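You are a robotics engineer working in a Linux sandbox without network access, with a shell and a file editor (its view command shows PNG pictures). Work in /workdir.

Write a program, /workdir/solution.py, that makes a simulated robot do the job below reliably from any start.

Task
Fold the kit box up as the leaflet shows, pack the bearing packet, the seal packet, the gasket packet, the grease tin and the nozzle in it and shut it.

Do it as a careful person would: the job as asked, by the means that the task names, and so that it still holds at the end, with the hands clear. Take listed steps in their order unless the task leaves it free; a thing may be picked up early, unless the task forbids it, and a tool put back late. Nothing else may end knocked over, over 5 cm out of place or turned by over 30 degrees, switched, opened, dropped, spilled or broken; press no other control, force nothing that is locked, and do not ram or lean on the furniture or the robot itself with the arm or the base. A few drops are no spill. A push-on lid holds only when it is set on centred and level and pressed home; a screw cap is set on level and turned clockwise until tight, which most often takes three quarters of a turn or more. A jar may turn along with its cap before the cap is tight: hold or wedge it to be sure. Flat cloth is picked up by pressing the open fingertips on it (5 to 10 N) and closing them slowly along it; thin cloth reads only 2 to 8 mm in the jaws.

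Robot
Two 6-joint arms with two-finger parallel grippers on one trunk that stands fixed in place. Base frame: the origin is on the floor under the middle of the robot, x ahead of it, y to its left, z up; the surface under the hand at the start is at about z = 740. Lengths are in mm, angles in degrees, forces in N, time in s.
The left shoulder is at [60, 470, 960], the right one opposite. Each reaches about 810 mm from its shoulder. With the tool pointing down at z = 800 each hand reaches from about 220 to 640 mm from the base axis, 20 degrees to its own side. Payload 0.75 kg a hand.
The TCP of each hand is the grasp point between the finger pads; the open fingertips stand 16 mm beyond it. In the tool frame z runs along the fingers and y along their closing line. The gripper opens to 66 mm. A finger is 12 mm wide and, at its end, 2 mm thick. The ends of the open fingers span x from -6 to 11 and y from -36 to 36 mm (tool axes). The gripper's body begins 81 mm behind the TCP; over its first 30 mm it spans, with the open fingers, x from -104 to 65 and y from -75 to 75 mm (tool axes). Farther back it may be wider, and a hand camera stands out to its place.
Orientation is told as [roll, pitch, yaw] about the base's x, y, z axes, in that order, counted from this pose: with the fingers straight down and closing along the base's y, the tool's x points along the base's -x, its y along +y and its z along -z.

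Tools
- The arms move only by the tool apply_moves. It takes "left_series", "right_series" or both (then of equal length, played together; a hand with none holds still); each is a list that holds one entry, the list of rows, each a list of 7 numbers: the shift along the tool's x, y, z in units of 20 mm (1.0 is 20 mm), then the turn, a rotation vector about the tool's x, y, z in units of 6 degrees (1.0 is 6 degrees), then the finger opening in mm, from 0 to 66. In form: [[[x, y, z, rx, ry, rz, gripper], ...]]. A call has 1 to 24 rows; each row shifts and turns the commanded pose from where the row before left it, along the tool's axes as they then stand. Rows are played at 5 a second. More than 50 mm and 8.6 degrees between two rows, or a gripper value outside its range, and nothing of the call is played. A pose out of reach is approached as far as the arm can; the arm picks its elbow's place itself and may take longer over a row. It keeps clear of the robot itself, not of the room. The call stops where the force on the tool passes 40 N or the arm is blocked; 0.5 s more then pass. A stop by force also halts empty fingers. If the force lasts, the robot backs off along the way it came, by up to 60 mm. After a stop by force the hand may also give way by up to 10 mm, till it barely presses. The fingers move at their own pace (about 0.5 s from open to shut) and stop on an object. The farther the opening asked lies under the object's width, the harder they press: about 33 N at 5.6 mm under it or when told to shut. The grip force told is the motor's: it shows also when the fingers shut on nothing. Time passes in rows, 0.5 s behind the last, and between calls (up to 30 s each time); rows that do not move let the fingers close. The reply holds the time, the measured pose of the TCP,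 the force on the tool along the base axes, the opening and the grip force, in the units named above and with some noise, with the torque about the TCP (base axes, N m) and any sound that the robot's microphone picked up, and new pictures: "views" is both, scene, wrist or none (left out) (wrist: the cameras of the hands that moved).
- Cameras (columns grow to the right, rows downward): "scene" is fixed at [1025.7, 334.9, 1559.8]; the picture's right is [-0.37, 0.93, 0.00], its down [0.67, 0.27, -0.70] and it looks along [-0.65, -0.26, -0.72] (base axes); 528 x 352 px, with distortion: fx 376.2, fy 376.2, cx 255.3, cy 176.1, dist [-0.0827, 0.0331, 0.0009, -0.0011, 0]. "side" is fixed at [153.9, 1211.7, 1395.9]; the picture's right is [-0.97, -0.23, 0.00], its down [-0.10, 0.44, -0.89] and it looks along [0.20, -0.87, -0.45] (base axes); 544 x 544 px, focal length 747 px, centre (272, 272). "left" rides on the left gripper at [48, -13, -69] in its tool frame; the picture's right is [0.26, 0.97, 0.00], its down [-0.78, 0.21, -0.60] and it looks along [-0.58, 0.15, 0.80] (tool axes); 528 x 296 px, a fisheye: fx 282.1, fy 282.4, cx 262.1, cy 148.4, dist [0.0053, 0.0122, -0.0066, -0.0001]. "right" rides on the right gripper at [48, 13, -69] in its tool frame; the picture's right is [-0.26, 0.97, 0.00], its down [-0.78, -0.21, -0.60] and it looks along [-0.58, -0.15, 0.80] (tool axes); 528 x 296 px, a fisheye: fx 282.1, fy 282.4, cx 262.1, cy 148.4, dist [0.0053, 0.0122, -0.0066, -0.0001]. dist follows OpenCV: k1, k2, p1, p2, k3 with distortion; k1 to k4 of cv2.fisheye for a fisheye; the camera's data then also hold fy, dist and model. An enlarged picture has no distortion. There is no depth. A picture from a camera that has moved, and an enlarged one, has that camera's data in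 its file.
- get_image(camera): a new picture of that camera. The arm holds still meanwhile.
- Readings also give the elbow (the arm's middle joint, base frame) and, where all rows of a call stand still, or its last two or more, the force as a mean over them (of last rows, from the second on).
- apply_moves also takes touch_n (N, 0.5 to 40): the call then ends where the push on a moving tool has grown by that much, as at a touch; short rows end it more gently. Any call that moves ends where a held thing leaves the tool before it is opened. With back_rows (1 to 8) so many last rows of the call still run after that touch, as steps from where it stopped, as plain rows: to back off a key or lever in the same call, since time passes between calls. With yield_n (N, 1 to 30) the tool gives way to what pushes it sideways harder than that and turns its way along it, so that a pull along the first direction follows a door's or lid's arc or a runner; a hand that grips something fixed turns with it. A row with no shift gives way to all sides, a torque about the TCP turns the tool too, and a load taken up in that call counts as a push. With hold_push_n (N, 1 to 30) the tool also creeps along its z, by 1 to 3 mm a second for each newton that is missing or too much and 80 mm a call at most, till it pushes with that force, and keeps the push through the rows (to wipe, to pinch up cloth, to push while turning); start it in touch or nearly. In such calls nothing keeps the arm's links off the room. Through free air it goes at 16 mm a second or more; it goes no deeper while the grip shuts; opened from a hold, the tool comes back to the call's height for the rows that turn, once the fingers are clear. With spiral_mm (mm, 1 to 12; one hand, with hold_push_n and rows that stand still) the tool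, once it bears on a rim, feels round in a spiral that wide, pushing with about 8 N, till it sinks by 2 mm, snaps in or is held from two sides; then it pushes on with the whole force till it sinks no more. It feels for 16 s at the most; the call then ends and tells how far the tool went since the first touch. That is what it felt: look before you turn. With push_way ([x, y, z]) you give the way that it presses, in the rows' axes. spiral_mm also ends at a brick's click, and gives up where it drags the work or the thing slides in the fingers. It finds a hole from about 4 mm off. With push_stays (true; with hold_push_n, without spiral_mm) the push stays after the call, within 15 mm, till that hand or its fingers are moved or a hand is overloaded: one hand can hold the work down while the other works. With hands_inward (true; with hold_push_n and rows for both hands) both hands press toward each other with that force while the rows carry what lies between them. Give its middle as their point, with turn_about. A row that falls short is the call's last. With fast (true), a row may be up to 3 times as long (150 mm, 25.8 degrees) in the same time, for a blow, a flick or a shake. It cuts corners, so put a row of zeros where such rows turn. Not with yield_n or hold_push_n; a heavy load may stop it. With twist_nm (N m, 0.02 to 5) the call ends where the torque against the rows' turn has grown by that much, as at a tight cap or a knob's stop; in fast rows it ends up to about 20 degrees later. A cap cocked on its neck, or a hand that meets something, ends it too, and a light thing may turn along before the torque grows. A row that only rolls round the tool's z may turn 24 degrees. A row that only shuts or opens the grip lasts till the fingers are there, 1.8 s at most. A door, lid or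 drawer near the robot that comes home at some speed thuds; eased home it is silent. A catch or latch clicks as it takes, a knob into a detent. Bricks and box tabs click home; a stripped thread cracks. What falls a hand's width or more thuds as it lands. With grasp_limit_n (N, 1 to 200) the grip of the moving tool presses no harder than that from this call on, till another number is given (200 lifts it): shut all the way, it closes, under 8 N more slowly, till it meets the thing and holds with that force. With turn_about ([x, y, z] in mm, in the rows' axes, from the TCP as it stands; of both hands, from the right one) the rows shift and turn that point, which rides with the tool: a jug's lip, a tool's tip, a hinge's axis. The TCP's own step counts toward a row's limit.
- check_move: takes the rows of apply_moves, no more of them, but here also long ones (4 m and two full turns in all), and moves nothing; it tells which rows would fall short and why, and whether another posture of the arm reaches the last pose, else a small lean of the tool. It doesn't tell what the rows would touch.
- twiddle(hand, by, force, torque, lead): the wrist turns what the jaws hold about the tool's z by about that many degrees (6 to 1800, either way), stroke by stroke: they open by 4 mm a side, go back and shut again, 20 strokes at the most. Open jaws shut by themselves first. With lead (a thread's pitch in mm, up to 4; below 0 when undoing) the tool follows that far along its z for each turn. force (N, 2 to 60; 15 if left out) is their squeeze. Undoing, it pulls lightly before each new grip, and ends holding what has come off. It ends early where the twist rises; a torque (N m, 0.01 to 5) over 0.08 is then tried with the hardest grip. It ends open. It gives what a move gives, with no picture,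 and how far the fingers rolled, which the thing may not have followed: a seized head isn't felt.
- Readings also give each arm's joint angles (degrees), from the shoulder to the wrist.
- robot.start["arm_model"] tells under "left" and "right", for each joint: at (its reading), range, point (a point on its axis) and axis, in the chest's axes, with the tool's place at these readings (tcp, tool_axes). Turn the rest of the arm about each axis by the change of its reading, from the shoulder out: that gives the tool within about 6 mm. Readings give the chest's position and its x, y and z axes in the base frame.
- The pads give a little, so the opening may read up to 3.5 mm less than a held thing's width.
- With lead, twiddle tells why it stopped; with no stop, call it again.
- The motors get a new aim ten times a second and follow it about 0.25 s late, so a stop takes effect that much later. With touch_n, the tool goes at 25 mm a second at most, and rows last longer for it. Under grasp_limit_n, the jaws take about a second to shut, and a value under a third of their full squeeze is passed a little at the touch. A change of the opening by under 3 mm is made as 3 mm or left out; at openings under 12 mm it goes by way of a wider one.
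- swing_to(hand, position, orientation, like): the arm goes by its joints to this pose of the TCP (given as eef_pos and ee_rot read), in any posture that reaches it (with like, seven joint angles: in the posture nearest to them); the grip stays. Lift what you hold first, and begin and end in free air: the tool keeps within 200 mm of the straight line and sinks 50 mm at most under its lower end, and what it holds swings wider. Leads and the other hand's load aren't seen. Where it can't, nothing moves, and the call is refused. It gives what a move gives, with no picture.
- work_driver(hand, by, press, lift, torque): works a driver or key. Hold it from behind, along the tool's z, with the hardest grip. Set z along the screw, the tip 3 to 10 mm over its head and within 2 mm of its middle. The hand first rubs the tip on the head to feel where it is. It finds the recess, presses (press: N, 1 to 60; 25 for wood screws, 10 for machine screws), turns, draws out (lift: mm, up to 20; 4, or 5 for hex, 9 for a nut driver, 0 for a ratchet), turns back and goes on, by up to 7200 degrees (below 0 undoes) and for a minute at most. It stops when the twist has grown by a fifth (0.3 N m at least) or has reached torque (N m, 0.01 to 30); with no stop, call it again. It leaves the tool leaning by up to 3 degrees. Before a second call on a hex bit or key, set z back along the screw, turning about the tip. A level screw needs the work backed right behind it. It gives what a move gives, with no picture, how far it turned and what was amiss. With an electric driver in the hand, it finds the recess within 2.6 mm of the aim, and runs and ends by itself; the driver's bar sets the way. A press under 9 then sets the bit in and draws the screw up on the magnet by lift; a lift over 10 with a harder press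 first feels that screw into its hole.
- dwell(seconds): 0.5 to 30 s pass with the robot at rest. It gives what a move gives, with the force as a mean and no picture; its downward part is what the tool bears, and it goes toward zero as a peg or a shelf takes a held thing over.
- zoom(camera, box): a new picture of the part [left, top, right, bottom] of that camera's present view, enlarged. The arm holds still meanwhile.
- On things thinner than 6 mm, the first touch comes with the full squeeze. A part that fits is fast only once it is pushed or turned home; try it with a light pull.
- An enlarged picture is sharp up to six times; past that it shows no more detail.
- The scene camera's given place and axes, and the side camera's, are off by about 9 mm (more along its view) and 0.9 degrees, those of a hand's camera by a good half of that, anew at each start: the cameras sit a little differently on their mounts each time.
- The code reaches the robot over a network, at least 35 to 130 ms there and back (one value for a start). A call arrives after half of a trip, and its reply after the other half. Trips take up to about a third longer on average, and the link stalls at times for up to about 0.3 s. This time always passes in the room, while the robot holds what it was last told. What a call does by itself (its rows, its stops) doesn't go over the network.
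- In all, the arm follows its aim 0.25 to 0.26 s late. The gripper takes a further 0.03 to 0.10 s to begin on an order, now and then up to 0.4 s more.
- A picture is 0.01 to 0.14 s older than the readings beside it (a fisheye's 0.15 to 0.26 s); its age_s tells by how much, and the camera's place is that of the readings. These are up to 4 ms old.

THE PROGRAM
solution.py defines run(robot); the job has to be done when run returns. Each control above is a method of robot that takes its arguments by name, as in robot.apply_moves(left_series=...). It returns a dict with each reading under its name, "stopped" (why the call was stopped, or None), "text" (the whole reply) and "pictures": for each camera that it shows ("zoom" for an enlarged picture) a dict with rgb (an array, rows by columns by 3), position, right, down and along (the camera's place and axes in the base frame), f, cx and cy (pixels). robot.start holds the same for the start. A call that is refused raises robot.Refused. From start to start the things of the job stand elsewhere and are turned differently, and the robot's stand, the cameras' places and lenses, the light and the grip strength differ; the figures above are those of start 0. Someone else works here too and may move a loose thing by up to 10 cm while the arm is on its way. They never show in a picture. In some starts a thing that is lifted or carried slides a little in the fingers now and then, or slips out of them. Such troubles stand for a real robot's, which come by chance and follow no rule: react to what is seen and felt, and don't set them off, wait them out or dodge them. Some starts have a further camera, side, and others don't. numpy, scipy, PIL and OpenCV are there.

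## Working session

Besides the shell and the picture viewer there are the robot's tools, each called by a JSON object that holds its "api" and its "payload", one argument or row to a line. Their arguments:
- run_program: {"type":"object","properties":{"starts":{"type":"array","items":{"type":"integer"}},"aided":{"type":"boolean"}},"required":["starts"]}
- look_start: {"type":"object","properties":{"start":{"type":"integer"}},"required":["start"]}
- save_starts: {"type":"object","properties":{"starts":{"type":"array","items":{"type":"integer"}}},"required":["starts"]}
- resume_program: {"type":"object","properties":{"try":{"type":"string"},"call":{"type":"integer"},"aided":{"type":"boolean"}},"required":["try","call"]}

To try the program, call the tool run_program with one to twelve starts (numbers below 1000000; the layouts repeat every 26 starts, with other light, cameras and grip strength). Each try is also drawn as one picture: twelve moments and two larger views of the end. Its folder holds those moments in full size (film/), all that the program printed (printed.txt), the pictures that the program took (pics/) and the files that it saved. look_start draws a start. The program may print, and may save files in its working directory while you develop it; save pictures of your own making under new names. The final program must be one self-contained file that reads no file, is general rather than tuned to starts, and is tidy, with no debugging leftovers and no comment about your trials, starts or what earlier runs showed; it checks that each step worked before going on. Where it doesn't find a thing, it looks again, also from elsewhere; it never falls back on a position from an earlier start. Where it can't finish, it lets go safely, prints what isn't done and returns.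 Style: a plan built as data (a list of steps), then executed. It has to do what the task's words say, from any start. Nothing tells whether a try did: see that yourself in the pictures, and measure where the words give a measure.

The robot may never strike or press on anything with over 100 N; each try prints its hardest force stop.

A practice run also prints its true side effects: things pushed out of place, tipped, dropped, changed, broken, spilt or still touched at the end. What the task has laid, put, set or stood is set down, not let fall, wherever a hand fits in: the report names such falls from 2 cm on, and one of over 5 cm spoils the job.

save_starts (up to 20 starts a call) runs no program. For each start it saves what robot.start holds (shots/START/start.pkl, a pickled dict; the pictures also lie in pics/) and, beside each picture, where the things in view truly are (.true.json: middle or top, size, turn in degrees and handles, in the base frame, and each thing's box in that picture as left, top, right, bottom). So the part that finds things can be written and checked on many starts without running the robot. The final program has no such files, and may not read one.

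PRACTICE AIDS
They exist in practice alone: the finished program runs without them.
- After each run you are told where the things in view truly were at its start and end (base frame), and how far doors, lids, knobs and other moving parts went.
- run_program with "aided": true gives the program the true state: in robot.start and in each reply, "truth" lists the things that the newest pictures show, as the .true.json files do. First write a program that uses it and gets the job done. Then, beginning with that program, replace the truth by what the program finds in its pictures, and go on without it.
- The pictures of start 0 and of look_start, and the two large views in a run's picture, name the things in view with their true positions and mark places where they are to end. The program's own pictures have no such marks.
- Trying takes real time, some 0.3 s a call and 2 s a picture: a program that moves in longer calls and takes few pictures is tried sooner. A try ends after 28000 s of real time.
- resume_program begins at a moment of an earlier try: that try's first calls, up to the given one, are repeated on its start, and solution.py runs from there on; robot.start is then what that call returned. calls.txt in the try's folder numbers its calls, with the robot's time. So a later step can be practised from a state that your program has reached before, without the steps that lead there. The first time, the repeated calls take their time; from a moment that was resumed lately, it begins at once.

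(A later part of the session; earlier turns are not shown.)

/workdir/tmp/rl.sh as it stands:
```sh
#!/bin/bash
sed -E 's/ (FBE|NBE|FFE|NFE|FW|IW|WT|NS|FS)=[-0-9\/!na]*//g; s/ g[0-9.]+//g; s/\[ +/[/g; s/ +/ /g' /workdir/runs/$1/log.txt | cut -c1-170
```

```bash
cd /workdir; cat dev/core.py; cat dev/box.py; cat dev/job.py; cat dev/plan.py; cat dev/devkit.py
```

```text
import re

import cv2
import numpy as np
from scipy import ndimage
from scipy.optimize import least_squares
from scipy.spatial.transform import Rotation

# ---------------------------------------------------------------- geometry

EX, EY, EZ = np.eye(3)
DOWN = np.diag([-1.0, 1.0, -1.0])
MIRROR = np.diag([1.0, -1.0, 1.0])
BENCH_Z = 740.0


class Failed(Exception):
    """A step that could not be done."""


class Stopped(Failed):
    """A move that the robot broke off."""


def vec(*values):
    return np.array(values, float)


def unit(v):
    v = np.asarray(v, float)
    return v / np.linalg.norm(v)


def turn_by(rotvec):
    """Rotation matrix of a rotation vector in degrees."""
    return cv2.Rodrigues(np.radians(np.asarray(rotvec, float)))[0]


def turn(axis, degrees):
    return turn_by(np.asarray(axis, float) * degrees)


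def turn_of(matrix):
    """Rotation vector in degrees of a rotation matrix."""
    return np.degrees(Rotation.from_matrix(matrix).as_rotvec())


def wrap(degrees):
    return (degrees + 180.0) % 360.0 - 180.0


def cos_sin(degrees):
    return np.cos(np.radians(degrees)), np.sin(np.radians(degrees))


def tool_axes(along, eye):
    """Tool orientation with the fingers along one direction and the camera's side toward another."""
    z = unit(along)
    x = unit(eye - z * np.dot(eye, z))
    return np.column_stack([x, np.cross(z, x), z])


def leaning(toward, degrees):
    """The fingers' direction: down, but pointing by some degrees toward a level direction."""
    c, s = cos_sin(degrees)
    return s * unit(toward) - c * EZ


class Pose:
    """A rigid frame: origin p and axes R (columns)."""

    def __init__(self, p, R):
        self.p, self.R = np.asarray(p, float), R

    def __mul__(self, other):
        return Pose(self.p + self.R @ other.p, self.R @ other.R)

    def __call__(self, points):
        return np.asarray(points, float) @ self.R.T + self.p

    def inverse(self):
        return Pose(-self.R.T @ self.p, self.R.T)

    def shifted(self, shift):
        return Pose(self.p + shift, self.R)

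    def nudged(self, six):
        """Shifted, and turned about its own origin, along the outer axes."""
        return Pose(self.p + six[:3], turn_by(six[3:]) @ self.R)

    def minus(self, other):
        return np.r_[self.p - other.p, turn_of(self.R @ other.R.T)]

    def about(self, point, axis, degrees):
        R = turn(axis, degrees)
        return Pose(point + R @ (self.p - point), R @ self.R)


def on_bench(x, y, yaw):
    return Pose([x, y, BENCH_Z], turn(EZ, yaw))


def placed(point, R, spot):
    """The tool pose of orientation R that has the tool's own point 'spot' at 'point'."""
    return Pose(np.asarray(point, float) - R @ spot, R)


# ---------------------------------------------------------------- the arms

SHOULDER = vec(60, -470, 960)
FLANGE = turn(EY, -90) @ DOWN
JOINT_LOW = vec(-170, -95, 22, -170, -100, -170)
JOINT_HIGH = vec(170, 70, 174, 170, 121, 170)
JOINT_FRICTION = vec(0.26, 0.75, 0.54, 0.27, 0.16, 0.42)
JOINT_STIFFNESS = vec(0.75, 4.6, 3.96, 1.36, 0.65, 0.18)
JOINT_PACE = vec(4, 4, 5, 7, 6, 7)
TIP = vec(3.3, 0, 16)
NO_PUSH = np.zeros(3)
USUAL_CAST = 0.38


def forward(hand, q):
    waist = turn(EZ, q[0])
    forearm = waist @ turn(EY, q[1] + q[2] - 90)
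    wrist = SHOULDER + waist @ turn(EY, q[1]) @ vec(60, 0, 300) + 300 * forearm[:, 0]
    R = forearm @ turn(EX, q[3]) @ turn(EY, q[4]) @ turn(EX, q[5]) @ FLANGE
    p = wrist + 200 * R[:, 2]
    return Pose(p, R) if hand == "right" else Pose(MIRROR @ p, MIRROR @ R @ MIRROR)


def inverse(hand, pose, near=None):
    """Joint angles for a tool pose, the wrist as near to 'near' as can be; None out of reach."""
    p, R = (pose.p, pose.R) if hand == "right" else (MIRROR @ pose.p, MIRROR @ pose.R @ MIRROR)
    wrist = p - 200 * R[:, 2] - SHOULDER
    upper, span = np.hypot(60, 300), np.linalg.norm(wrist)
    if not 60 < span < upper + 299:
        return None
    lift = np.degrees(np.arcsin(wrist[2] / span) + np.arccos((upper**2 + span**2 - 9e4) / (2 * upper * span)))
    bend = np.degrees(np.arccos((upper**2 + 9e4 - span**2) / (600 * upper)))
    q = [np.degrees(np.arctan2(wrist[1], wrist[0])), 78.69 - lift, 191.31 - bend]
    M = (turn(EZ, q[0]) @ turn(EY, q[1] + q[2] - 90)).T @ R @ FLANGE.T
    roll, pitch, spin = np.degrees([np.arctan2(M[1, 0], -M[2, 0]), np.arccos(np.clip(M[0, 0], -1, 1)),
                                    np.arctan2(M[0, 1], M[0, 2])])
    ways = [np.r_[q, roll, pitch, spin], np.r_[q, wrap(roll + 180), -pitch, wrap(spin + 180)]]
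    return min(ways, key=lambda way: abs(way[3] - (0 if near is None else near[3])))


def sag(q):
    """How far the joints hang behind their command under the arm's weight."""
    upper = 0.306 * np.sin(np.radians(q[1] + 11.3))
    fore = 0.3 * np.cos(np.radians(q[1] + q[2] - 90))
    hand = 0.2 * forward("right", np.r_[0, q[1:]]).R[0, 2]
    return vec(0, 0.13 + 3.83 * upper + 0.59 * fore + 0.56 * hand, -0.26 + 2.93 * fore + 1.2 * hand, 0, 0, 0)


def give(hand, q, force):
    """How far the joints give way while the fingertips push with a force."""
    here = forward(hand, q)(TIP)
    levers = np.array([forward(hand, q + 0.01 * e)(TIP) - here for e in np.eye(6)]) / np.radians(0.01) / 1000
    return levers @ force / JOINT_STIFFNESS


def clearance(pose, opening, points):
    """How far the hand stays from some points, and its body from the bench."""
    x, y, z = pose.inverse()(points).T
    up = TIP[2] - z
    fingers = np.max([-up, -1.6 - 0.36 * up - x, x - 8.2 - 0.2 * up, np.abs(y) - opening / 2 - 2 - 0.445 * up, up - 100], 0)
    body = np.max([z + 75, -230 - z, -104 - x, x - 68, np.abs(y) - 75], 0)
    corners = pose([(-104, 75, -81), (-104, -75, -81), (68, 75, -75), (68, -75, -75)])
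    return min(fingers.min(), body.min(), corners[:, 2].min() - BENCH_Z)


class Arm:
    """One arm: what it reads, what it has been told, and the errors that calibration has found in it."""

    def __init__(self, name):
        self.name = name
        self.sign = 1 if name == "left" else -1
        self.shoulder = SHOULDER * (1, -self.sign, 1)
        self.errors = np.zeros(18)
        self.side = np.zeros(6)
        self.trim = np.zeros(6)
        self.grip = self.width = 66.0
        self.push = NO_PUSH
        self.cast = USUAL_CAST
        self.lost = True
        self.reading = self.goal = self.command = self.squeeze = self.fingers = None

    def read(self, reply):
        q = np.delete(np.array(reply[self.name + "_joint angles"], float), 2)
        told = Pose(reply[self.name + "_eef_pos"],
                    Rotation.from_euler("xyz", reply[self.name + "_ee_rot"], degrees=True).as_matrix() @ DOWN)
        here = forward(self.name, q)
        weight = vec(10, 10, 10, 20, 20, 20)
        slopes = np.column_stack([forward(self.name, q + 0.01 * e).minus(here) * 100 * weight for e in np.eye(6)])
        self.reading = q + np.linalg.solve(slopes.T @ slopes + 400 * np.eye(6), slopes.T @ (told.minus(here) * weight))
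        self.width = reply[self.name + "_width"]
        self.squeeze = reply[self.name + "_gripper_force"]
        self.force = np.array(reply[self.name + "_wrist_force"], float)  # dev

    def joints(self):
        return self.reading + self.errors[:6] - self.errors[12:] * self.side

    def pose(self):
        """Where the tool truly is."""
        return forward(self.name, self.joints())

    def target(self):
        """Where the tool was last sent."""
        return forward(self.name, self.goal)

    def eased(self):
        """Where the tool was last sent, but level with that wherever the work has held it."""
        return Pose(np.r_[self.pose().p[:2], self.target().p[2]], self.target().R)

    def away(self, point):
        """The level direction from the shoulder to a point."""
        return unit(np.r_[point[:2] - self.shoulder[:2], 0])

    def mount(self, errors=None):
        """The hand camera in the tool frame."""
        s = self.sign
        along = unit(vec(-0.577, 0.153 * s, 0.802))
        right = unit(np.cross(along, EZ)) * (1 if np.cross(along, EZ)[1] > 0 else -1)
        nominal = Pose([48, -13 * s, -69], np.column_stack([right, np.cross(along, right), along]))
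        return nominal.nudged((self.errors if errors is None else errors)[6:12])

    def solve(self, pose, near=None):
        q = inverse(self.name, pose, self.goal if near is None else near)
        if q is None or np.any(q - self.errors[:6] < JOINT_LOW) or np.any(q - self.errors[:6] > JOINT_HIGH):
            return None
        return q

    def strain(self, poses):
        """How near a way comes to the end of the reach, a straight wrist or a joint's stop: 0 is far, 1 is close."""
        q, worst = np.zeros(6), 0.0
        for pose in poses:
            q = self.solve(pose, q)
            if q is None:
                return 9.0
            reach = np.linalg.norm(pose.p - 200 * pose.R[:, 2] - self.shoulder)
            worst = max(worst, (reach - 565) / 35, (q[1] - 64.5) / 4, (32 - q[4]) / 20, (abs(q[5]) - 130) / 35, (abs(q[3]) - 70) / 50)
        return worst

    def rows_to(self, q, grip, push=NO_PUSH):
        """Rows that bring the joints truly to q: the command leads by the sag, the play, the friction and the push."""
        self.side = np.clip(self.side + (q - self.goal) / 0.06, -1, 1)
        self.goal, self.grip, self.push = q, grip, push
        lead = (JOINT_FRICTION + self.errors[12:]) * self.side - sag(q) + self.trim
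        if np.any(push):
            lead = lead + give(self.name, q, push)
        aim = forward(self.name, q - self.errors[:6] + lead)
        shift, spin = aim.p - self.command.p, turn_of(self.command.R.T @ aim.R)
        count = max(1, int(np.ceil(max(np.linalg.norm(shift) / 49, np.linalg.norm(spin) / 8.5))))
        rows = []
        for i in range(count):
            axes = self.command.R @ turn_by(spin * i / count)
            rows.append([float(v) for v in np.r_[axes.T @ shift / count / 20, spin / count / 6, grip]])
        self.command = aim
        return rows


class Rig:
    """Both arms, moved in true coordinates."""

    def __init__(self, robot, obstacles):
        self.robot, self.obstacles = robot, obstacles
        self.left, self.right = self.arms = Arm("left"), Arm("right")
        self.heard, self.carrying = "", False
        self.take(robot.start)

    def take(self, reply):
        self.reply = reply
        self.heard += reply["text"]
        for arm in self.arms:
            arm.read(reply)

    def swing(self, arm, pose):
        """Go through free air to a pose; this also fixes the command, which rows can only shift."""
        q, before = arm.solve(pose, np.zeros(6)), arm.joints()
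        if q is None:
            raise Failed(f"the {arm.name} hand can't reach {pose.p.round()}")
        arm.command = forward(arm.name, q - arm.errors[:6] - sag(q))
        orientation = Rotation.from_matrix(arm.command.R @ DOWN).as_euler("xyz", degrees=True)
        self.take(self.robot.swing_to(hand=arm.name, position=arm.command.p.tolist(), orientation=orientation.tolist(),
                                      like=np.insert(q, 2, 0).tolist()))
        arm.side, arm.trim, arm.push, arm.lost = np.sign(q - before), np.zeros(6), NO_PUSH, False
        arm.goal = arm.joints()

    def play(self, tracks, rest=0, **options):
        """Play {arm: [(joint angles, opening, push), ...]}, a row each, both arms in step; False if a row fell short.

        Card that springs out of the fingers stops the robot as a lost load would; then the rest is played anew."""
        series, stages = {arm: [] for arm in tracks}, []
        for i in range(max(map(len, tracks.values())) + rest):
            steps = {arm: arm.rows_to(*track[min(i, len(track) - 1)]) for arm, track in tracks.items()}
            stages += [i] * max(map(len, steps.values()))
            for arm, rows in steps.items():
                series[arm] += rows + [[0.0] * 6 + [arm.grip]] * (len(stages) - len(series[arm]) - len(rows))
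        for i in range(0, len(stages), 24):
            self.take(self.robot.apply_moves(**{arm.name + "_series": [rows[i:i + 24]] for arm, rows in series.items()},
                                             **options))
            stop = self.reply["stopped"]
            if stop or "out of reach" in self.reply["text"]:
                pushing = {arm: [(arm.goal, arm.grip, arm.push)] for arm in self.arms if np.any(arm.push)}
                for arm in self.arms if stop else tracks:
                    arm.goal, arm.push, arm.lost = arm.joints(), NO_PUSH, True
                    arm.command = forward(arm.name, arm.reading - sag(arm.goal))
                if not stop:
                    return False
                if self.carrying or "left the tool" not in stop:
                    raise Stopped(stop)
                row = re.search(r"row (\d+)", stop)
                done = stages[min(i + (int(row.group(1)) if row else 24), len(stages)) - 1]
                return self.play({**pushing, **{arm: track[min(done, len(track) - 1):] for arm, track in tracks.items()}},
                                 max(rest, 1), **options)
        return True

    def line(self, arm, poses, grip=None, pace=20.0, spin=6.0, push=NO_PUSH):
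        """The track along straight lines through poses, at so many mm and degrees a row."""
        track, here, q, pushed = [], arm.target(), arm.goal, arm.push
        grips = grip if isinstance(grip, list) else [arm.grip if grip is None else grip] * len(poses)
        for pose, opening, force in zip(poses, grips, push if isinstance(push, list) else [push] * len(poses)):
            step = pose.minus(here)
            count = max(1, int(np.ceil(max(np.linalg.norm(step[:3]) / pace, np.linalg.norm(step[3:]) / spin,
                                           np.linalg.norm(force - pushed) / 3) - 0.01)))
            for i in range(1, count + 1):
                q = arm.solve(here.nudged(step * i / count), q)
                if q is None:
                    raise Failed(f"the {arm.name} hand can't reach {pose.p.round()}")
                track.append((q, float(opening), pushed + (force - pushed) * i / count))
            here, pushed = pose, force
        return track

    @staticmethod
    def arc(arm, start, end):
        """Joint angles from 'start' to 'end', a row each, all joints turning evenly."""
        way = [forward(arm.name, q) for q in np.linspace(start, end, 13)]
        steps = 12 * np.array([b.minus(a) for a, b in zip(way, way[1:])])
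        count = np.ceil(max(np.max(np.abs(end - start) / JOINT_PACE), np.linalg.norm(steps[:, :3], axis=1).max() / 38,
                            np.linalg.norm(steps[:, 3:], axis=1).max() / 7.5, 1))
        return list(np.linspace(start, end, int(count) + 1))

    def move(self, arm, poses, grip=None, pace=20.0, spin=6.0, push=NO_PUSH, **options):
        return self.play({arm: self.line(arm, poses if isinstance(poses, list) else [poses], grip, pace, spin, push)}, **options)

    def travel(self, arm, pose, grip=None, rest=0):
< truncated lines 348-427 >
...ELS)[1:]
FLAP_WIDTH = {"side": 46.7, "wing": 38.7, "flap": 38.9, "wall": 44.7, "top": 51.5}


class Box:
    """The box as last seen: its place on the bench and the angle of each crease.

    In its own frame x points away from the robot and y to the front wall, whichever way round it lies."""

    def __init__(self, place, angles=None):
        self.place = np.array(place, float)
        self.angles = dict(angles or dict.fromkeys(FLAPS, 0.0))
        self.flip = 1 if abs(wrap(place[2])) < 90 else -1

    def base(self):
        return on_bench(*self.place) * Pose(np.zeros(3), np.diag([self.flip, 1.0, 1.0]))

    def frames(self, changes=None):
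        """For each panel the pose that takes it from the flat blank to where it is, or would be with other angles."""
        frames, angles = {"base": self.base()}, {**self.angles, **(changes or {})}
        for name in FLAPS:
            parent, point, out, _ = PANELS[name]
            fold = Pose(np.zeros(3), np.eye(3)).about(vec(*point, CARD / 2), vec(out[1], -out[0], 0), angles[name])
            frames[name] = frames[parent] * fold
        return frames

    def at(self, x, y, z=0.0):
        return self.base()(vec(x, y, z))

    def way(self, x, y, z=0.0):
        return self.base().R @ vec(x, y, z)


# ---------------------------------------------------------------- the job's state

HOME_X = 395.0
HOVER = 75.0
CREASE_PAIRS = [("front wall", "inner wall"), ("back wall", "lid")]


class Job:
    """The robot, and what it knows of the box and the parts.

    The fore arm is the one on the front wall's side, the aft arm the one on the lid's."""

    def __init__(self, robot):
        self.rig = Rig(robot, self.obstacles)
        self.parts = kit()
        self.surveys = []
        self.guesses, self.finished = [{}], set()
        self.box = self.home = self.fore = self.aft = None
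        self.calibrated, self.retrying = False, 0

    def adopt(self, box):
        self.box, self.home = box, vec(HOME_X, 0, 90 - 90 * box.flip)
        self.fore, self.aft = self.rig.arms[::box.flip]

    def obstacles(self, but=None):
        """Points on the parts, and on the box's edges as they were seen and as they are expected."""
        points = [np.zeros((1, 3))] + [on_bench(*part.place)(part.outside) for part in self.parts.values()
                                       if part.place is not None and part is not but]
        for guess in self.guesses + [{}] * (self.guesses != [{}]) if self.box else []:
            points.append(carried_by(stacked(Box(self.box.place, {**self.box.angles, **guess})), EDGE_PANEL, EDGE_POINT))
        return np.vstack(points)

    def make_way(self, arm):
        """Take the other hand to its rest, unless it is holding something down."""
        other = self.fore if arm is self.aft else self.aft
        if not np.any(other.push) and np.linalg.norm(other.pose().p - rest_pose(other).p) > 30:
            self.rig.travel(other, rest_pose(other))

    def expect(self, *guesses):
        """Name the creases that are being worked, with the angles at which the next look may find them."""
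        self.guesses = list(guesses)

    def look(self, arm, y=None):
        """Look at the box from two sides, and from farther off if it isn't where it was. Gives the pictures."""
        self.make_way(arm)
        y = (50 if arm is self.fore else -180) if y is None else y
        distance = 310 + max(self.obstacles()[:, 2].max() - BENCH_Z - 70, 0)
        shots, best = [], (None, 0.0)
        for views, reach, swing in ((((10, -5), (-45, -135)), 55, 9), (((-10, -70),), 130, 30)):
            poses = [look_pose(arm, self.box.at(x, y), distance + reach - 55, heading, -20) for x, heading in views]
            for pose in sorted(poses, key=lambda pose: np.linalg.norm(pose.minus(arm.target())[3:])):
                self.rig.travel(arm, pose, 66, rest=1)
                shots.append((*self.rig.picture(arm), arm.fingers))
            sights = [Sight(*shot) for shot in shots]
            for guess in self.guesses:
                loose = [name for name in FLAPS if name not in self.finished and name != "wall top"]
                pairs = [pair for pair in CREASE_PAIRS if pair[0] in guess and pair[0] in loose]
                worked = pairs + [(name,) for name in loose if name in guess and name not in sum(pairs, ())]
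                found = track_box(Box(self.box.place, {**self.box.angles, **guess}), sights, loose, worked, reach, swing)
                best = max(best, found, key=lambda entry: entry[1])
            if best[1] > 0.72:
                break
        log_look(self, arm, best, len(shots))  # dev
        if best[1] < 0.55:
            raise Failed("the box can't be made out")
        self.move_box(best[0].place)
        self.box.angles, self.guesses = best[0].angles, [{}]
        return shots

    def move_box(self, place):
        """Note a new place of the box, and with it of the parts that stand inside."""
        shift = on_bench(*place) * on_bench(*self.box.place).inverse()
        for part in self.parts.values():
            if part.floor:
                part.place = np.r_[shift(vec(*part.place[:2], BENCH_Z))[:2], part.place[2] + place[2] - self.box.place[2]]
        self.box.place = np.array(place, float)

    def free_hands(self):
        """Let go of whatever is held, back the hands out the way their fingers point, the upper one first, and take them to their rests."""
        for arm in sorted(self.rig.arms, key=lambda arm: -arm.pose()(TIP)[2]):
            for _ in range(3):
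                try:
                    here = arm.pose()
                    if clearance(here, arm.width, self.obstacles()) < 30 or here(TIP)[2] < BENCH_Z + 60:
                        opening = min(arm.width + 12, 66) if arm.width > 1.5 else arm.grip
                        self.rig.move(arm, here.shifted(-2 * here.R[:, 2]), opening, rest=2)
                        self.rig.move(arm, here.shifted(-55 * here.R[:, 2] + 10 * EZ), pace=12)
                    self.rig.travel(arm, rest_pose(arm))
                    break
                except (Failed, self.rig.robot.Refused):
                    continue


# ---------------------------------------------------------------- the plan

def rest(job):
    for arm in job.rig.arms:
        job.rig.travel(arm, rest_pose(arm))


PLAN = [
    ("find the blank", find_blank_first),
    ("learn the arms' errors from it", calibrate),
    ("find the parts", find_parts),
    ("clear the working place", clear_bench),
    ("slide the blank there", centre_box),
    ("fold the near side up", raise_flap, "near side", 160, 80),
    ("crease the far side", break_far_crease),
    ("fold the far side up", raise_flap, "far side", 160, 80),
    ("stand the near side upright again", raise_flap, "near side", 160, 79),
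    ("fold the front ears in", fold_ears, "front", 82),
    ("fold the back ears in", fold_ears, "back", 83),
    ("crease the inner wall", raise_flap, "inner wall", 125, 55),
    ("crease the wall top", crease_wall_top),
    ("fold the front wall up", raise_front_wall),
    ("fold the wall top and the inner wall down till the tabs click", lock_front_wall),
    ("crease the lid flap", crease_flap),
    ("crease the near wing", raise_flap, "near wing", 162, 85.5),
    ("crease the far wing", raise_flap, "far wing", 162, 85.5),
    ("fold the back wall up", raise_back_wall),
    ("pack the bearing packet", pack, "bearing packet"),
    ("pack the seal packet", pack, "seal packet"),
    ("pack the gasket packet", pack, "gasket packet"),
    ("pack the grease tin", pack, "grease tin"),
    ("pack the nozzle", pack, "nozzle"),
    ("shut the lid", shut_lid),
    ("take the hands clear", rest),
]
TRIES = 4


def attempt(job, words, step, *arguments):
    """Do one step; after a mishap let go, look at the box afresh and try again. False if it can't be done."""
    for job.retrying in range(TRIES):
        try:
            if job.retrying:
                job.free_hands()
                if job.calibrated:
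                    job.look(job.fore, -50)
            step(job, *arguments)
            return True
        except Exception as trouble:
            print(f"{words}: {trouble}")
            log("TROUBLE", job.rig.robot.n, words, "-", repr(trouble)[:150], [f"{f.name}:{f.lineno}" for f in traceback.extract_tb(trouble.__traceback__)[2:-1]])  # dev
    return False


def run(robot):
    job = Job(robot)
    for number, step in enumerate(PLAN):
        if skip_step(job, number): continue  # dev
        if not attempt(job, *step):
            job.free_hands()
            print("Not done: " + "; ".join(words for words, *_ in PLAN[number:]))
            return
    print("The box is folded, packed and shut.")


# ---------------------------------------------------------------- DEV ONLY
import pickle, time, os, traceback
np.set_printoptions(precision=1, suppress=True, linewidth=220)
RESUME = None; STOP_AT = 99; TRACE = True; HOOKS = {}
def log(*a):
    with open('log.txt','a') as f: print(*a,file=f)
AB={n:''.join(w[0] for w in n.split()).upper() for n in FLAPS};AB.update({'front wall':'FW','far wing':'Fw','near wing':'Nw','lid':'LID','lid flap':'FL'})
def own_name(n,flip):
    a,b=('far','near')[::flip];return n.replace('lid wing','wing').replace('left',a).replace('right',b)
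class Spy:
    def __init__(s,robot): s.r=robot;s.start=robot.start;s.Refused=robot.Refused;s.n=0;s.truth=robot.start.get('truth');s.known={t['name']:t for t in s.truth or []};s.shots=[];s.gauge=None;s.fresh={}
    def __getattr__(s,name):
        def f(**kw):
            s.n+=1
            try: r=getattr(s.r,name)(**kw)
            except s.Refused as e: log('   REFUSED',s.n,name,str(e)[:200]);raise
            if r.get('truth'):
                s.truth=r['truth'];s.known.update({t['name']:t for t in s.truth});s.fresh.update({t['name']:s.n for t in s.truth})
            if name in('apply_moves','swing_to','dwell'):
                ex=[x for x in r['text'].split('\n') if not x.startswith(('left_','right_','chest','t:','left joints','right joints','stops so far'))]
                if any(ex) or r['stopped']: log('   !!',s.n,*[e[:120] for e in ex])
            return r
        return f
def true_frame(spy):
    t=spy.known['kit box'];return on_bench(t['centre'][0],t['centre'][1],t['yaw']+180)
def true_place(spy):
    b=spy.gauge*true_frame(spy);return vec(b.p[0],b.p[1],np.degrees(np.arctan2(b.R[1,0],b.R[0,0])))
def true_angles(job,since):
    spy=job.rig.robot;return {own_name(n[8:],job.box.flip):t['now'] for n,t in spy.known.items() if 'now' in t and spy.fresh.get(n,0)>=since}
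def keep_shot(rig,arm,picture):
    c=arm.pose()*arm.mount();rig.robot.shots.append((rig.robot.n,arm.name,{k:v for k,v in picture.items() if k!='rgb'},cv2.imencode('.png',picture['rgb'])[1],(c.p,c.R),dict(rig.robot.known)))
def log_look(job,arm,best,count):
    spy=job.rig.robot;box,share=best;worked=set(job.guesses[0])
    spy.shots.append(('look',spy.n,count,job.box.place.copy(),dict(job.box.angles),job.guesses))
    if not spy.known: return log(spy.n,'look',arm.name[0],box.place.round(),round(share,2),*[f'{AB[k]}={box.angles[k]:.0f}' for k in FLAPS if k in worked or abs(box.angles[k]-job.box.angles[k])>4])
    ta=true_angles(job,spy.n-5);e=box.place-true_place(spy);e[2]=wrap(e[2])
    log(spy.n,'look',arm.name[0],box.place.round().astype(int),'e',e.round(1),round(share,2),'WIDE'*(count>2),*[f"{AB[k]}={box.angles[k]:.0f}/{ta.get(k,np.nan):.0f}"+'!'*int(abs(box.angles[k]-ta.get(k,box.angles[k]))>6) for k in FLAPS if k in worked or abs(box.angles[k]-ta.get(k,job.box.angles[k]))>6])
def part_error(job,part,place):
    spy=job.rig.robot
    if place is None or part.name not in spy.known: return ''
    t=spy.known[part.name];return (place[:2]-spy.gauge(t['centre'])[:2]).round().astype(int),*(['tilt',t['tilt']] if t.get('tilt',0)>5 else [])
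def log_parts(job,scores):
    log(job.rig.robot.n,'parts',*[f"{p.name[:4]} {None if p.place is None else p.place[:2].round().astype(int)} {s:.2f} {' '.join(map(str,part_error(job,p,p.place)))};" for p,s in scores.items()])
def log_close(job,part,score,place):
    log(job.rig.robot.n,'see',part.name[:4],None if place is None else place.round().astype(int),round(float(score),2),*part_error(job,part,place))
def trace(job,tag,*cams):
    spy=job.rig.robot
    if not spy.known or not TRACE: return
    for c in ('scene',)+cams: spy.get_image(camera=c)
    ta=true_angles(job,spy.n-len(cams));inv=Box(true_place(spy)).base().inverse()
    log(spy.n,' ~',tag,true_place(spy).round().astype(int),*[f'{AB[k]}={v:.0f}' for k,v in sorted(ta.items()) if abs(v)>2],'|',*[f"{a.name[0]} {inv(a.pose()(TIP)).round().astype(int)} e{(inv.R@(a.pose()(TIP)-a.target()(TIP))).round().astype(int)} w{a.width} g{a.squeeze}" for a in (job.fore,job.aft) if a.pose().p[2]<950])
def plain(v): return ('Pose',v.p,v.R) if isinstance(v,Pose) else v
def unplain(v): return Pose(*v[1:]) if isinstance(v,tuple) and len(v)==3 and isinstance(v[0],str) else v
def checkpoint(job,number):
    rig=job.rig;rig.take(rig.robot.dwell(seconds=0.5));spy=rig.robot
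    st=dict(arms={a.name:{k:plain(v) for k,v in a.__dict__.items()} for a in rig.arms},n=spy.n,gauge=plain(spy.gauge),known=spy.known,place=job.box.place,angles=job.box.angles,guesses=job.guesses,finished=job.finished,
        parts={n:(p.place,p.floor) for n,p in job.parts.items()},surveys=[(dict(v.lens,rgb=v.rgb),plain(v.pose)) for v in job.surveys[-10:]])
    pickle.dump(st,open(f'ck{number}.pkl','wb'))
def restore(job,path):
    st=pickle.load(open(path,'rb'));rig=job.rig;spy=rig.robot
    for a in rig.arms: a.__dict__.update({k:unplain(v) for k,v in st['arms'][a.name].items()})
    spy.n,spy.gauge,spy.known=st['n'],unplain(st['gauge']),st['known'] if spy.known else {}
    job.adopt(Box(st['place'],st['angles']));job.guesses=st['guesses'];job.finished=st.get('finished',set());job.calibrated=True
    for n,(pl,pk) in st['parts'].items(): job.parts[n].place,job.parts[n].floor=pl,CARD*bool(pk)
    job.surveys=[Survey({'cast':.38,**p},unplain(c),rig.left.fingers) for p,c in st['surveys']]
T0=time.time()
def skip_step(job,number):
    spy=job.rig.robot
    if RESUME and number<=RESUME[1]:
        if number==RESUME[1]: restore(job,f'/workdir/runs/{RESUME[0]}/ck{number}.pkl');log('RESUMED',*RESUME);HOOKS.get(number,lambda job:0)(job)
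        return number<RESUME[1]
    if number>STOP_AT: return True
    if number==2 and spy.known: spy.gauge=on_bench(*job.box.place)*true_frame(spy).inverse()
    if number>=2: checkpoint(job,number)
    if number==STOP_AT: log('STOP',number,'call',spy.n);return True
    log(f'== {number} @{spy.n} {time.time()-T0:.0f}s',PLAN[number][0]);HOOKS.get(number,lambda job:0)(job)
real_run=run
def run(robot):
    spy=Spy(robot)
    try: real_run(spy)
    except Exception: log(traceback.format_exc());print('EXCEPTION')
    log(f'END @{spy.n} {time.time()-T0:.0f}s cpu {time.process_time():.0f}')
    pickle.dump(spy.shots,open('shots.pkl','wb'))
```

```bash
cd /workdir; for s in 19 14 8 16 23 11 18 22 25 6 20 21; do echo "--- $s"; awk '/^== 24/{p=1} p' runs/070_start$s/log.txt | grep -E "~ (half|lowered|touched|landed|tucked|entered|shut|eased|left)" | head -9 | sed -E 's/(NS|FS|NFE|FFE|NBE|FBE|Nw|Fw|IW)=[-0-9]+ //g; s/ g[0-9.]+//g' | cut -c1-150; done
```

```text
--- 19
1124  ~ half [400   4  -2] FW=91 LID=54 FL=65 WT=85 | l [-13  78  51] e[1 0 0] w0.0 r [-21  19 123] e[ 4 -1  1] w0.0
1133  ~ lowered [400   4  -2] FW=89 LID=69 FL=65 WT=85 | l [-15  96  84] e[-1 -2  1] w23.3 r [-23  37  95] e[1 2 1] w0.0
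1135  ~ touched [400   3  -2] FW=89 LID=76 FL=87 WT=85 | l [-14  72  68] e[ 0 -3  4] w23.3 r [-23  37  95] e[1 1 0] w0.0
1137  ~ landed [401   3  -2] FW=91 LID=78 FL=90 WT=85 | l [-14  71  62] e[ 2 -4 -2] w20.4 r [-24  37  94] e[1 1 0] w0.0
1139  ~ tucked [401   3  -2] FW=89 LID=76 FL=111 WT=85 | l [-14  70  58] e[ 1  0 -2] w22.2 r [-24  37  94] e[ 1  1 -1] w0.0
1141  ~ entered [401   3  -2] FW=89 LID=82 FL=92 WT=85 | l [-13  75  57] e[ 3  0 -2] w10.7 r [-22  45  78] e[3 3 6] w0.0
1143  ~ shut [401   3  -2] FW=89 LID=82 FL=92 WT=85 | l [-15  76  51] e[ 1 -2 -2] w0.0 r [-22  45  77] e[3 3 5] w0.0
1145  ~ eased [401   3  -2] FW=89 LID=82 FL=92 WT=85 | l [-13  74  53] e[ 2 -2  0] w0.0 r [-23  45  77] e[3 3 5] w0.0
1147  ~ left [401   3  -2] FW=89 LID=82 FL=92 WT=85 | l [-14 125  86] e[ 0 -1  2] w0.0 r [-22  46  77] e[3 3 5] w0.0
--- 14
1012  ~ half [384  -5  -3] FW=91 LID=55 FL=65 WT=84 | l [-11  75  51] e[ 1 -2  0] w0.0 r [-21  19 120] e[ 2 -1 -2] w0.3
1021  ~ lowered [384  -5  -3] FW=89 LID=71 FL=65 WT=84 | l [-10  97  84] e[ 2 -1  1] w23.0 r [-23  37  91] e[ 0  2 -3] w0.3
1023  ~ touched [384  -5  -3] FW=89 LID=77 FL=86 WT=84 | l [-13  71  67] e[ 0 -3  3] w23.2 r [-23  37  90] e[ 0  2 -4] w0.5
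1025  ~ landed [384  -5  -3] FW=90 LID=79 FL=90 WT=84 | l [-12  71  62] e[ 1 -3 -1] w21.1 r [-23  36  90] e[ 0  1 -4] w0.5
1027  ~ tucked [384  -4  -3] FW=89 LID=77 FL=119 WT=84 | l [-13  65  60] e[-1 -2 -1] w21.9 r [-23  35  90] e[ 0  1 -4] w0.3
1029  ~ entered [384  -3  -3] FW=89 LID=84 FL=107 WT=84 | l [-13  70  56] e[ 0 -1 -2] w11.9 r [-20  42  73] e[3 2 1] w0.5
1031  ~ shut [384  -3  -3] FW=89 LID=84 FL=91 WT=84 | l [-14  73  50] e[-2 -2 -4] w0.0 r [-20  42  72] e[2 3 0] w0.5
1033  ~ eased [384  -3  -3] FW=89 LID=84 FL=91 WT=84 | l [-16  73  51] e[-2  0 -3] w0.0 r [-20  42  72] e[2 3 0] w0.5
1035  ~ left [384  -3  -3] FW=89 LID=84 FL=91 WT=84 | l [-14 125  84] e[0 2 1] w0.0 r [-20  42  72] e[2 3 0] w0.5
--- 8
986  ~ half [390  -4  -2] FW=90 LID=54 FL=65 WT=85 | l [-13  78  51] e[1 0 0] w0.0 r [-24  19 122] e[ 1 -1  0] w0.0
992  ~ lowered [390  -4  -2] FW=89 LID=69 FL=65 WT=85 | l [-15  99  82] e[-1  1 -1] w23.0 r [-26  36  94] e[-1  1  0] w0.0
994  ~ touched [390  -4  -2] FW=89 LID=76 FL=88 WT=85 | l [-15  73  64] e[-1 -1  0] w23.2 r [-26  36  93] e[-1  1 -1] w0.0
996  ~ landed [390  -4  -2] FW=90 LID=77 FL=92 WT=85 | l [-15  72  62] e[ 0 -2 -2] w20.5 r [-26  36  92] e[-2  1 -2] w0.0
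998  ~ tucked [390  -3  -2] FW=89 LID=76 FL=117 WT=85 | l [-15  67  58] e[-1  0 -2] w21.6 r [-26  34  92] e[-2  0 -2] w0.0
1000  ~ entered [390  -3  -2] FW=89 LID=83 FL=104 WT=85 | l [-15  71  57] e[-1 -1 -1] w11.9 r [-24  43  76] e[1 2 4] w0.0
1002  ~ shut [390  -3  -2] FW=89 LID=83 FL=91 WT=85 | l [-16  74  50] e[-2 -3 -3] w0.0 r [-24  43  75] e[0 3 3] w0.0
1004  ~ eased [390  -3  -2] FW=89 LID=83 FL=91 WT=85 | l [-18  75  51] e[-2  1 -2] w0.0 r [-24  43  75] e[0 3 3] w0.0
1006  ~ left [390  -2  -2] FW=89 LID=83 FL=91 WT=85 | l [-18 125  83] e[-2  2 -1] w0.0 r [-24  43  75] e[0 3 3] w0.0
--- 16
1045  ~ half [393 -10  -1] FW=90 LID=55 FL=64 WT=86 | l [-13  75  50] e[ 1 -3 -1] w0.0 r [-24  19 120] e[ 1 -1 -2] w0.0
1053  ~ lowered [393 -10  -1] FW=89 LID=70 FL=64 WT=86 | l [-12  98  83] e[ 1  0 -1] w22.9 r [-26  36  92] e[-2  1 -3] w0.0
1055  ~ touched [393 -11  -1] FW=89 LID=77 FL=89 WT=86 | l [-14  73  67] e[ 0 -2  3] w23.1 r [-26  36  91] e[-1  0 -3] w0.0
1057  ~ landed [393 -11  -1] FW=90 LID=78 FL=92 WT=86 | l [-13  73  62] e[ 1 -2 -1] w20.8 r [-26  36  91] e[-1  0 -4] w0.0
1059  ~ tucked [393  -9  -1] FW=89 LID=76 FL=119 WT=86 | l [-14  67  58] e[ 0  0 -2] w21.9 r [-25  34  90] e[-1 -1 -4] w0.0
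1061  ~ entered [393  -9  -1] FW=89 LID=82 FL=111 WT=86 | l [-15  72  56] e[-1 -1 -2] w12.0 r [-23  42  74] e[1 1 2] w0.0
1063  ~ shut [393  -9  -1] FW=89 LID=82 FL=94 WT=86 | l [-16  74  51] e[-3 -3 -3] w0.3 r [-23  42  73] e[1 2 1] w0.0
1065  ~ eased [393  -9  -1] FW=89 LID=83 FL=92 WT=86 | l [-18  74  52] e[-2  0 -1] w0.0 r [-23  42  73] e[1 2 1] w0.0
1067  ~ left [393  -9  -1] FW=89 LID=83 FL=92 WT=86 | l [-19 122  85] e[-3 -2  1] w0.0 r [-23  43  73] e[1 2 1] w0.0
--- 23
1045  ~ half [396   2  -2] FW=91 LID=55 FL=66 WT=84 | l [-14  76  51] e[-1 -2  0] w0.0 r [-20  19 120] e[ 4 -2 -2] w0.0
1054  ~ lowered [396   2  -2] FW=89 LID=70 FL=66 WT=84 | l [-12  98  83] e[ 1 -1  0] w23.0 r [-23  37  92] e[ 1  1 -2] w0.0
1056  ~ touched [396   2  -2] FW=89 LID=77 FL=88 WT=84 | l [-12  73  65] e[ 0 -1  1] w23.1 r [-23  36  92] e[ 1  1 -2] w0.0
1058  ~ landed [396   2  -2] FW=90 LID=78 FL=93 WT=84 | l [-12  72  63] e[ 1 -3 -1] w20.5 r [-23  36  91] e[ 1  0 -3] w0.0
1060  ~ tucked [396   3  -2] FW=89 LID=76 FL=119 WT=84 | l [-12  67  58] e[ 1 -1 -2] w21.8 r [-22  35  90] e[ 1  0 -4] w0.0
1062  ~ entered [396   3  -2] FW=89 LID=83 FL=105 WT=84 | l [-12  71  57] e[ 1 -3 -1] w10.4 r [-20  43  74] e[3 1 2] w0.0
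1064  ~ shut [396   3  -2] FW=89 LID=83 FL=91 WT=85 | l [-13  73  51] e[ 0 -5 -2] w0.0 r [-20  43  73] e[3 2 1] w0.0
1066  ~ eased [396   3  -2] FW=89 LID=84 FL=93 WT=84 | l [-12  72  52] e[ 1 -1 -2] w0.0 r [-20  43  73] e[3 2 1] w0.0
1068  ~ left [396   3  -2] FW=89 LID=84 FL=91 WT=84 | l [-12 124  83] e[0 1 0] w0.0 r [-20  44  73] e[3 3 1] w0.0
--- 11
1078  ~ half [396   1  -2] FW=90 LID=54 FL=67 WT=85 | l [-13  76  51] e[ 0 -2  0] w0.0 r [-23  17 123] e[ 0 -2  1] w0.0
1085  ~ lowered [396   1  -2] FW=89 LID=69 FL=67 WT=85 | l [-13  98  82] e[ 0  0 -1] w23.1 r [-25  34  95] e[-2 -1  1] w0.0
1087  ~ touched [396   1  -2] FW=89 LID=70 FL=92 WT=85 | l [-14  73  66] e[-1  0  2] w23.1 r [-25  33  94] e[-2 -1  0] w0.0
1089  ~ landed [396   0  -2] FW=91 LID=74 FL=91 WT=79 | l [-14  73  62] e[-1 -1 -2] w20.5 r [-25  34  93] e[-2 -1 -1] w0.0
1091  ~ tucked [398   1  -1] FW=90 LID=76 FL=110 WT=79 | l [-13  70  58] e[ 1  2 -2] w22.1 r [-27  33  93] e[-2 -2 -1] w0.0
1093  ~ entered [398   1  -1] FW=90 LID=82 FL=92 WT=79 | l [-11  74  56] e[ 3  1 -2] w11.2 r [-25  41  76] e[-1  0  4] w0.0
1095  ~ shut [398   0  -1] FW=90 LID=82 FL=91 WT=81 | l [-12  78  51] e[ 1  0 -2] w0.0 r [-25  42  75] e[-1  0  3] w0.0
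1097  ~ eased [398   1  -1] FW=90 LID=83 FL=91 WT=81 | l [-14  79  50] e[-1  2 -4] w0.0 r [-25  41  76] e[-1  1  3] w0.0
1099  ~ left [398  62  -1] FW=90 LID=86 FL=91 WT=80 | l [-12  66  82] e[-1  0 -2] w0.0 r [-25 -18  76] e[-2  2  4] w0.0
--- 18
1146  ~ half [400  -2  -3] FW=91 LID=54 FL=66 WT=85 | l [-15  77  51] e[-1 -2  0] w0.0 r [-21  19 121] e[ 4 -2 -1] w0.0
1153  ~ lowered [400  -2  -3] FW=89 LID=69 FL=66 WT=85 | l [-13  99  83] e[ 1  0 -1] w23.1 r [-23  36  94] e[1 0 0] w0.0
1155  ~ touched [400  -2  -3] FW=89 LID=72 FL=92 WT=85 | l [-15  75  65] e[-1 -1  2] w23.2 r [-23  35  93] e[ 1 -1 -1] w0.0
1157  ~ landed [400  -2  -3] FW=90 LID=75 FL=92 WT=79 | l [-15  74  61] e[ 0 -1 -3] w20.8 r [-23  35  92] e[ 1 -1 -2] w0.0
1159  ~ tucked [401  -1  -2] FW=90 LID=76 FL=111 WT=79 | l [-14  71  58] e[ 0  2 -3] w22.2 r [-24  34  92] e[ 1 -1 -2] w0.0
1161  ~ entered [401  -1  -2] FW=90 LID=83 FL=92 WT=79 | l [-13  75  56] e[ 1  1 -2] w12.4 r [-21  42  74] e[4 0 2] w0.0
1163  ~ shut [400  -1  -2] FW=90 LID=83 FL=92 WT=80 | l [-13  79  50] e[ 0  0 -3] w0.0 r [-20  42  74] e[3 0 2] w0.0
1165  ~ eased [399   2  -2] FW=90 LID=84 FL=91 WT=80 | l [-14  78  51] e[-2  3 -3] w0.0 r [-20  40  74] e[2 1 2] w0.0
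1167  ~ left [399  59  -2] FW=90 LID=87 FL=91 WT=79 | l [-13  68  79] e[-4 -1 -4] w0.0 r [-18 -16  74] e[3 2 2] w0.0
--- 22
948  ~ half [396  -1  -4] FW=91 LID=54 FL=65 WT=86 | l [-12  78  51] e[ 1 -1  0] w0.0 r [-24  21 123] e[ 0 -1  1] w0.0
954  ~ lowered [396  -1  -4] FW=89 LID=68 FL=65 WT=86 | l [-13 100  82] e[ 0  0 -1] w23.5 r [-25  36  97] e[-2 -1  3] w0.0
956  ~ touched [396  -1  -4] FW=89 LID=70 FL=94 WT=86 | l [-13  75  64] e[ 0 -1  0] w23.2 r [-24  35  95] e[-1 -2  0] w0.0
958  ~ landed [396  -1  -4] FW=90 LID=72 FL=95 WT=79 | l [-12  75  62] e[ 1 -1 -2] w20.0 r [-24  35  94] e[-1 -2  0] w0.0
960  ~ tucked [397  -1  -3] FW=90 LID=76 FL=113 WT=79 | l [-12  70  59] e[ 1 -1 -1] w22.0 r [-24  35  94] e[ 0 -3 -1] w0.0
962  ~ entered [397  -1  -3] FW=90 LID=82 FL=94 WT=80 | l [-11  75  57] e[ 1 -1 -1] w10.0 r [-23  44  76] e[0 0 4] w0.0
964  ~ shut [397  -1  -3] FW=90 LID=82 FL=92 WT=81 | l [-12  78  52] e[ 1 -2 -2] w0.0 r [-23  44  76] e[0 0 4] w0.0
966  ~ eased [397  -1  -3] FW=90 LID=82 FL=93 WT=81 | l [-12  77  51] e[ 0 -1 -2] w0.0 r [-23  44  76] e[0 1 4] w0.0
968  ~ left [398  61  -4] BW=87 FW=90 LID=85 FL=91 WT=80 | l [-13  67  79] e[-2  1 -4] w0.0 r [-24 -15  77] e[-2  3  4] w0.0
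--- 25
958  ~ half [378  -3  -1] FW=90 LID=54 FL=66 WT=87 | l [-13  74  51] e[ 1 -3  0] w0.0 r [-23  17 121] e[ 1 -3 -1] w0.0
965  ~ lowered [378  -3  -1] FW=89 LID=70 FL=66 WT=87 | l [-14  98  84] e[0 0 0] w23.0 r [-24  34  92] e[ 0  0 -2] w0.0
967  ~ touched [378  -3  -1] FW=89 LID=73 FL=90 WT=87 | l [-14  73  65] e[ 0 -1  1] w23.0 r [-24  33  91] e[ 0 -1 -3] w0.0
969  ~ landed [378  -3  -1] FW=90 LID=76 FL=91 WT=87 | l [-14  71  62] e[ 0 -2 -2] w20.6 r [-24  33  91] e[ 0 -1 -4] w0.0
971  ~ tucked [378  -3  -1] FW=89 LID=76 FL=112 WT=87 | l [-14  69  58] e[ 0  1 -2] w21.8 r [-24  33  90] e[ 0 -1 -4] w0.0
973  ~ entered [378  -3  -1] FW=90 LID=83 FL=92 WT=87 | l [-13  72  57] e[ 1 -1 -1] w12.0 r [-22  41  73] e[2 0 1] w0.0
975  ~ shut [377  -3   0] FW=89 LID=83 FL=92 WT=88 | l [-12  76  51] e[ 0 -1 -2] w0.0 r [-21  41  73] e[2 1 1] w0.0
977  ~ eased [377  -4  -1] FW=89 LID=83 FL=92 WT=87 | l [-14  78  50] e[ 0  1 -3] w0.0 r [-22  42  73] e[1 1 1] w0.0
979  ~ left [374  58  -1] FW=89 LID=86 FL=91 WT=83 | l [-12  65  80] e[-4  0 -4] w0.0 r [-18 -17  74] e[0 4 2] w0.0
--- 6
1152  ~ half [397  -2  -3] FW=91 LID=54 FL=66 WT=85 | l [-11  78  52] e[ 2 -1  1] w0.0 r [-19  19 122] e[ 4 -2  0] w0.0
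1161  ~ lowered [397  -2  -4] FW=89 LID=69 FL=66 WT=85 | l [-18 100  83] e[-5  1  0] w23.0 r [-22  36  94] e[1 0 0] w0.0
1163  ~ touched [397  -2  -4] FW=89 LID=74 FL=90 WT=85 | l [-15  74  66] e[-2 -1  2] w23.0 r [-22  36  94] e[1 0 0] w0.2
1165  ~ landed [397  -2  -4] FW=90 LID=77 FL=90 WT=85 | l [-15  73  63] e[-1 -2 -1] w20.6 r [-22  35  93] e[ 1 -1 -1] w0.2
1167  ~ tucked [397  -2  -4] FW=89 LID=76 FL=113 WT=85 | l [-16  70  58] e[-3  1 -3] w21.9 r [-22  35  93] e[ 1 -1 -2] w0.0
1169  ~ entered [397  -2  -4] FW=90 LID=83 FL=92 WT=85 | l [-14  74  58] e[-1 -1 -1] w12.2 r [-21  42  74] e[3 0 2] w0.2
1171  ~ shut [396  -2  -3] FW=89 LID=83 FL=91 WT=86 | l [-13  78  52] e[-2 -1 -2] w0.0 r [-19  43  74] e[2 0 2] w0.2
1173  ~ eased [394  -1  -3] FW=89 LID=83 FL=91 WT=86 | l [-13  78  51] e[-2  1 -3] w0.0 r [-19  43  74] e[1 1 2] w0.2
1175  ~ left [392  57  -4] BW=87 FW=89 LID=86 FL=91 WT=85 | l [-15  68  78] e[-8  0 -5] w0.0 r [-14 -14  75] e[0 3 3] w0.0
--- 20
1035  ~ half [400   2  -1] FW=91 LID=54 FL=70 WT=84 | l [-11  77  51] e[ 1 -2  0] w0.0 r [-19  21 124] e[4 0 2] w0.0
1041  ~ lowered [401   2   0] FW=89 LID=69 FL=70 WT=84 | l [-12  99  82] e[-1  0 -1] w23.0 r [-22  37  95] e[2 0 1] w0.0
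1043  ~ touched [401   2   0] FW=89 LID=73 FL=90 WT=84 | l [-12  74  64] e[ 0 -1  1] w23.0 r [-21  36  95] e[ 2 -1  0] w0.0
1045  ~ landed [401   2   0] FW=90 LID=76 FL=90 WT=79 | l [-12  73  62] e[ 0 -2 -2] w19.8 r [-21  36  94] e[ 2 -1  0] w0.0
1047  ~ tucked [402   2   0] FW=90 LID=76 FL=114 WT=79 | l [-13  69  59] e[ 0 -1 -2] w21.8 r [-22  36  93] e[ 2 -1 -1] w0.0
1049  ~ entered [402   2   0] FW=90 LID=83 FL=91 WT=81 | l [-12  74  57] e[ 1 -1 -1] w9.6 r [-21  44  76] e[3 1 4] w0.0
1051  ~ shut [401   2   0] FW=90 LID=83 FL=91 WT=81 | l [-11  76  51] e[ 0 -3 -2] w0.0 r [-20  45  75] e[3 2 3] w0.0
1053  ~ eased [402   1   0] FW=90 LID=83 FL=92 WT=81 | l [-12  76  51] e[ 0 -1 -3] w0.0 r [-21  46  75] e[3 2 3] w0.0
1055  ~ left [399  62   0] FW=90 LID=85 FL=91 WT=80 | l [-11  67  79] e[-4  1 -5] w0.0 r [-19 -13  76] e[1 4 4] w0.0
--- 21
980  ~ half [396   3  -2] FW=91 LID=55 FL=69 WT=85 | l [-12  78  51] e[1 0 0] w0.0 r [-18  22 122] e[5 1 0] w0.0
986  ~ lowered [396   3  -2] FW=89 LID=70 FL=69 WT=85 | l [-13  99  82] e[ 0  0 -1] w23.0 r [-22  39  94] e[2 3 0] w0.0
988  ~ touched [396   3  -2] FW=89 LID=76 FL=87 WT=85 | l [-14  73  65] e[ 0 -1  1] w23.0 r [-22  38  94] e[ 2  3 -1] w0.0
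990  ~ landed [396   3  -2] FW=90 LID=77 FL=89 WT=80 | l [-14  73  62] e[ 0 -1 -2] w19.8 r [-22  38  93] e[ 2  3 -1] w0.0
992  ~ tucked [397   4  -1] FW=89 LID=76 FL=112 WT=81 | l [-13  70  59] e[ 0  1 -2] w21.8 r [-22  37  93] e[ 2  2 -2] w0.0
994  ~ entered [398   4  -1] FW=90 LID=83 FL=92 WT=81 | l [-14  74  56] e[ 0  1 -2] w10.2 r [-20  45  75] e[5 4 3] w0.0
996  ~ shut [397   4  -1] FW=90 LID=83 FL=91 WT=82 | l [-14  78  51] e[-1  0 -3] w0.0 r [-19  45  75] e[5 4 3] w0.0
998  ~ eased [395   5  -1] FW=90 LID=83 FL=91 WT=82 | l [-13  79  51] e[-1  2 -3] w0.0 r [-18  45  75] e[3 5 3] w0.0
1000  ~ left [396  66  -2] FW=89 LID=86 FL=91 WT=81 | l [-15  67  80] e[-2  1 -3] w0.0 r [-18 -15  75] e[3 6 3] w0.0
```

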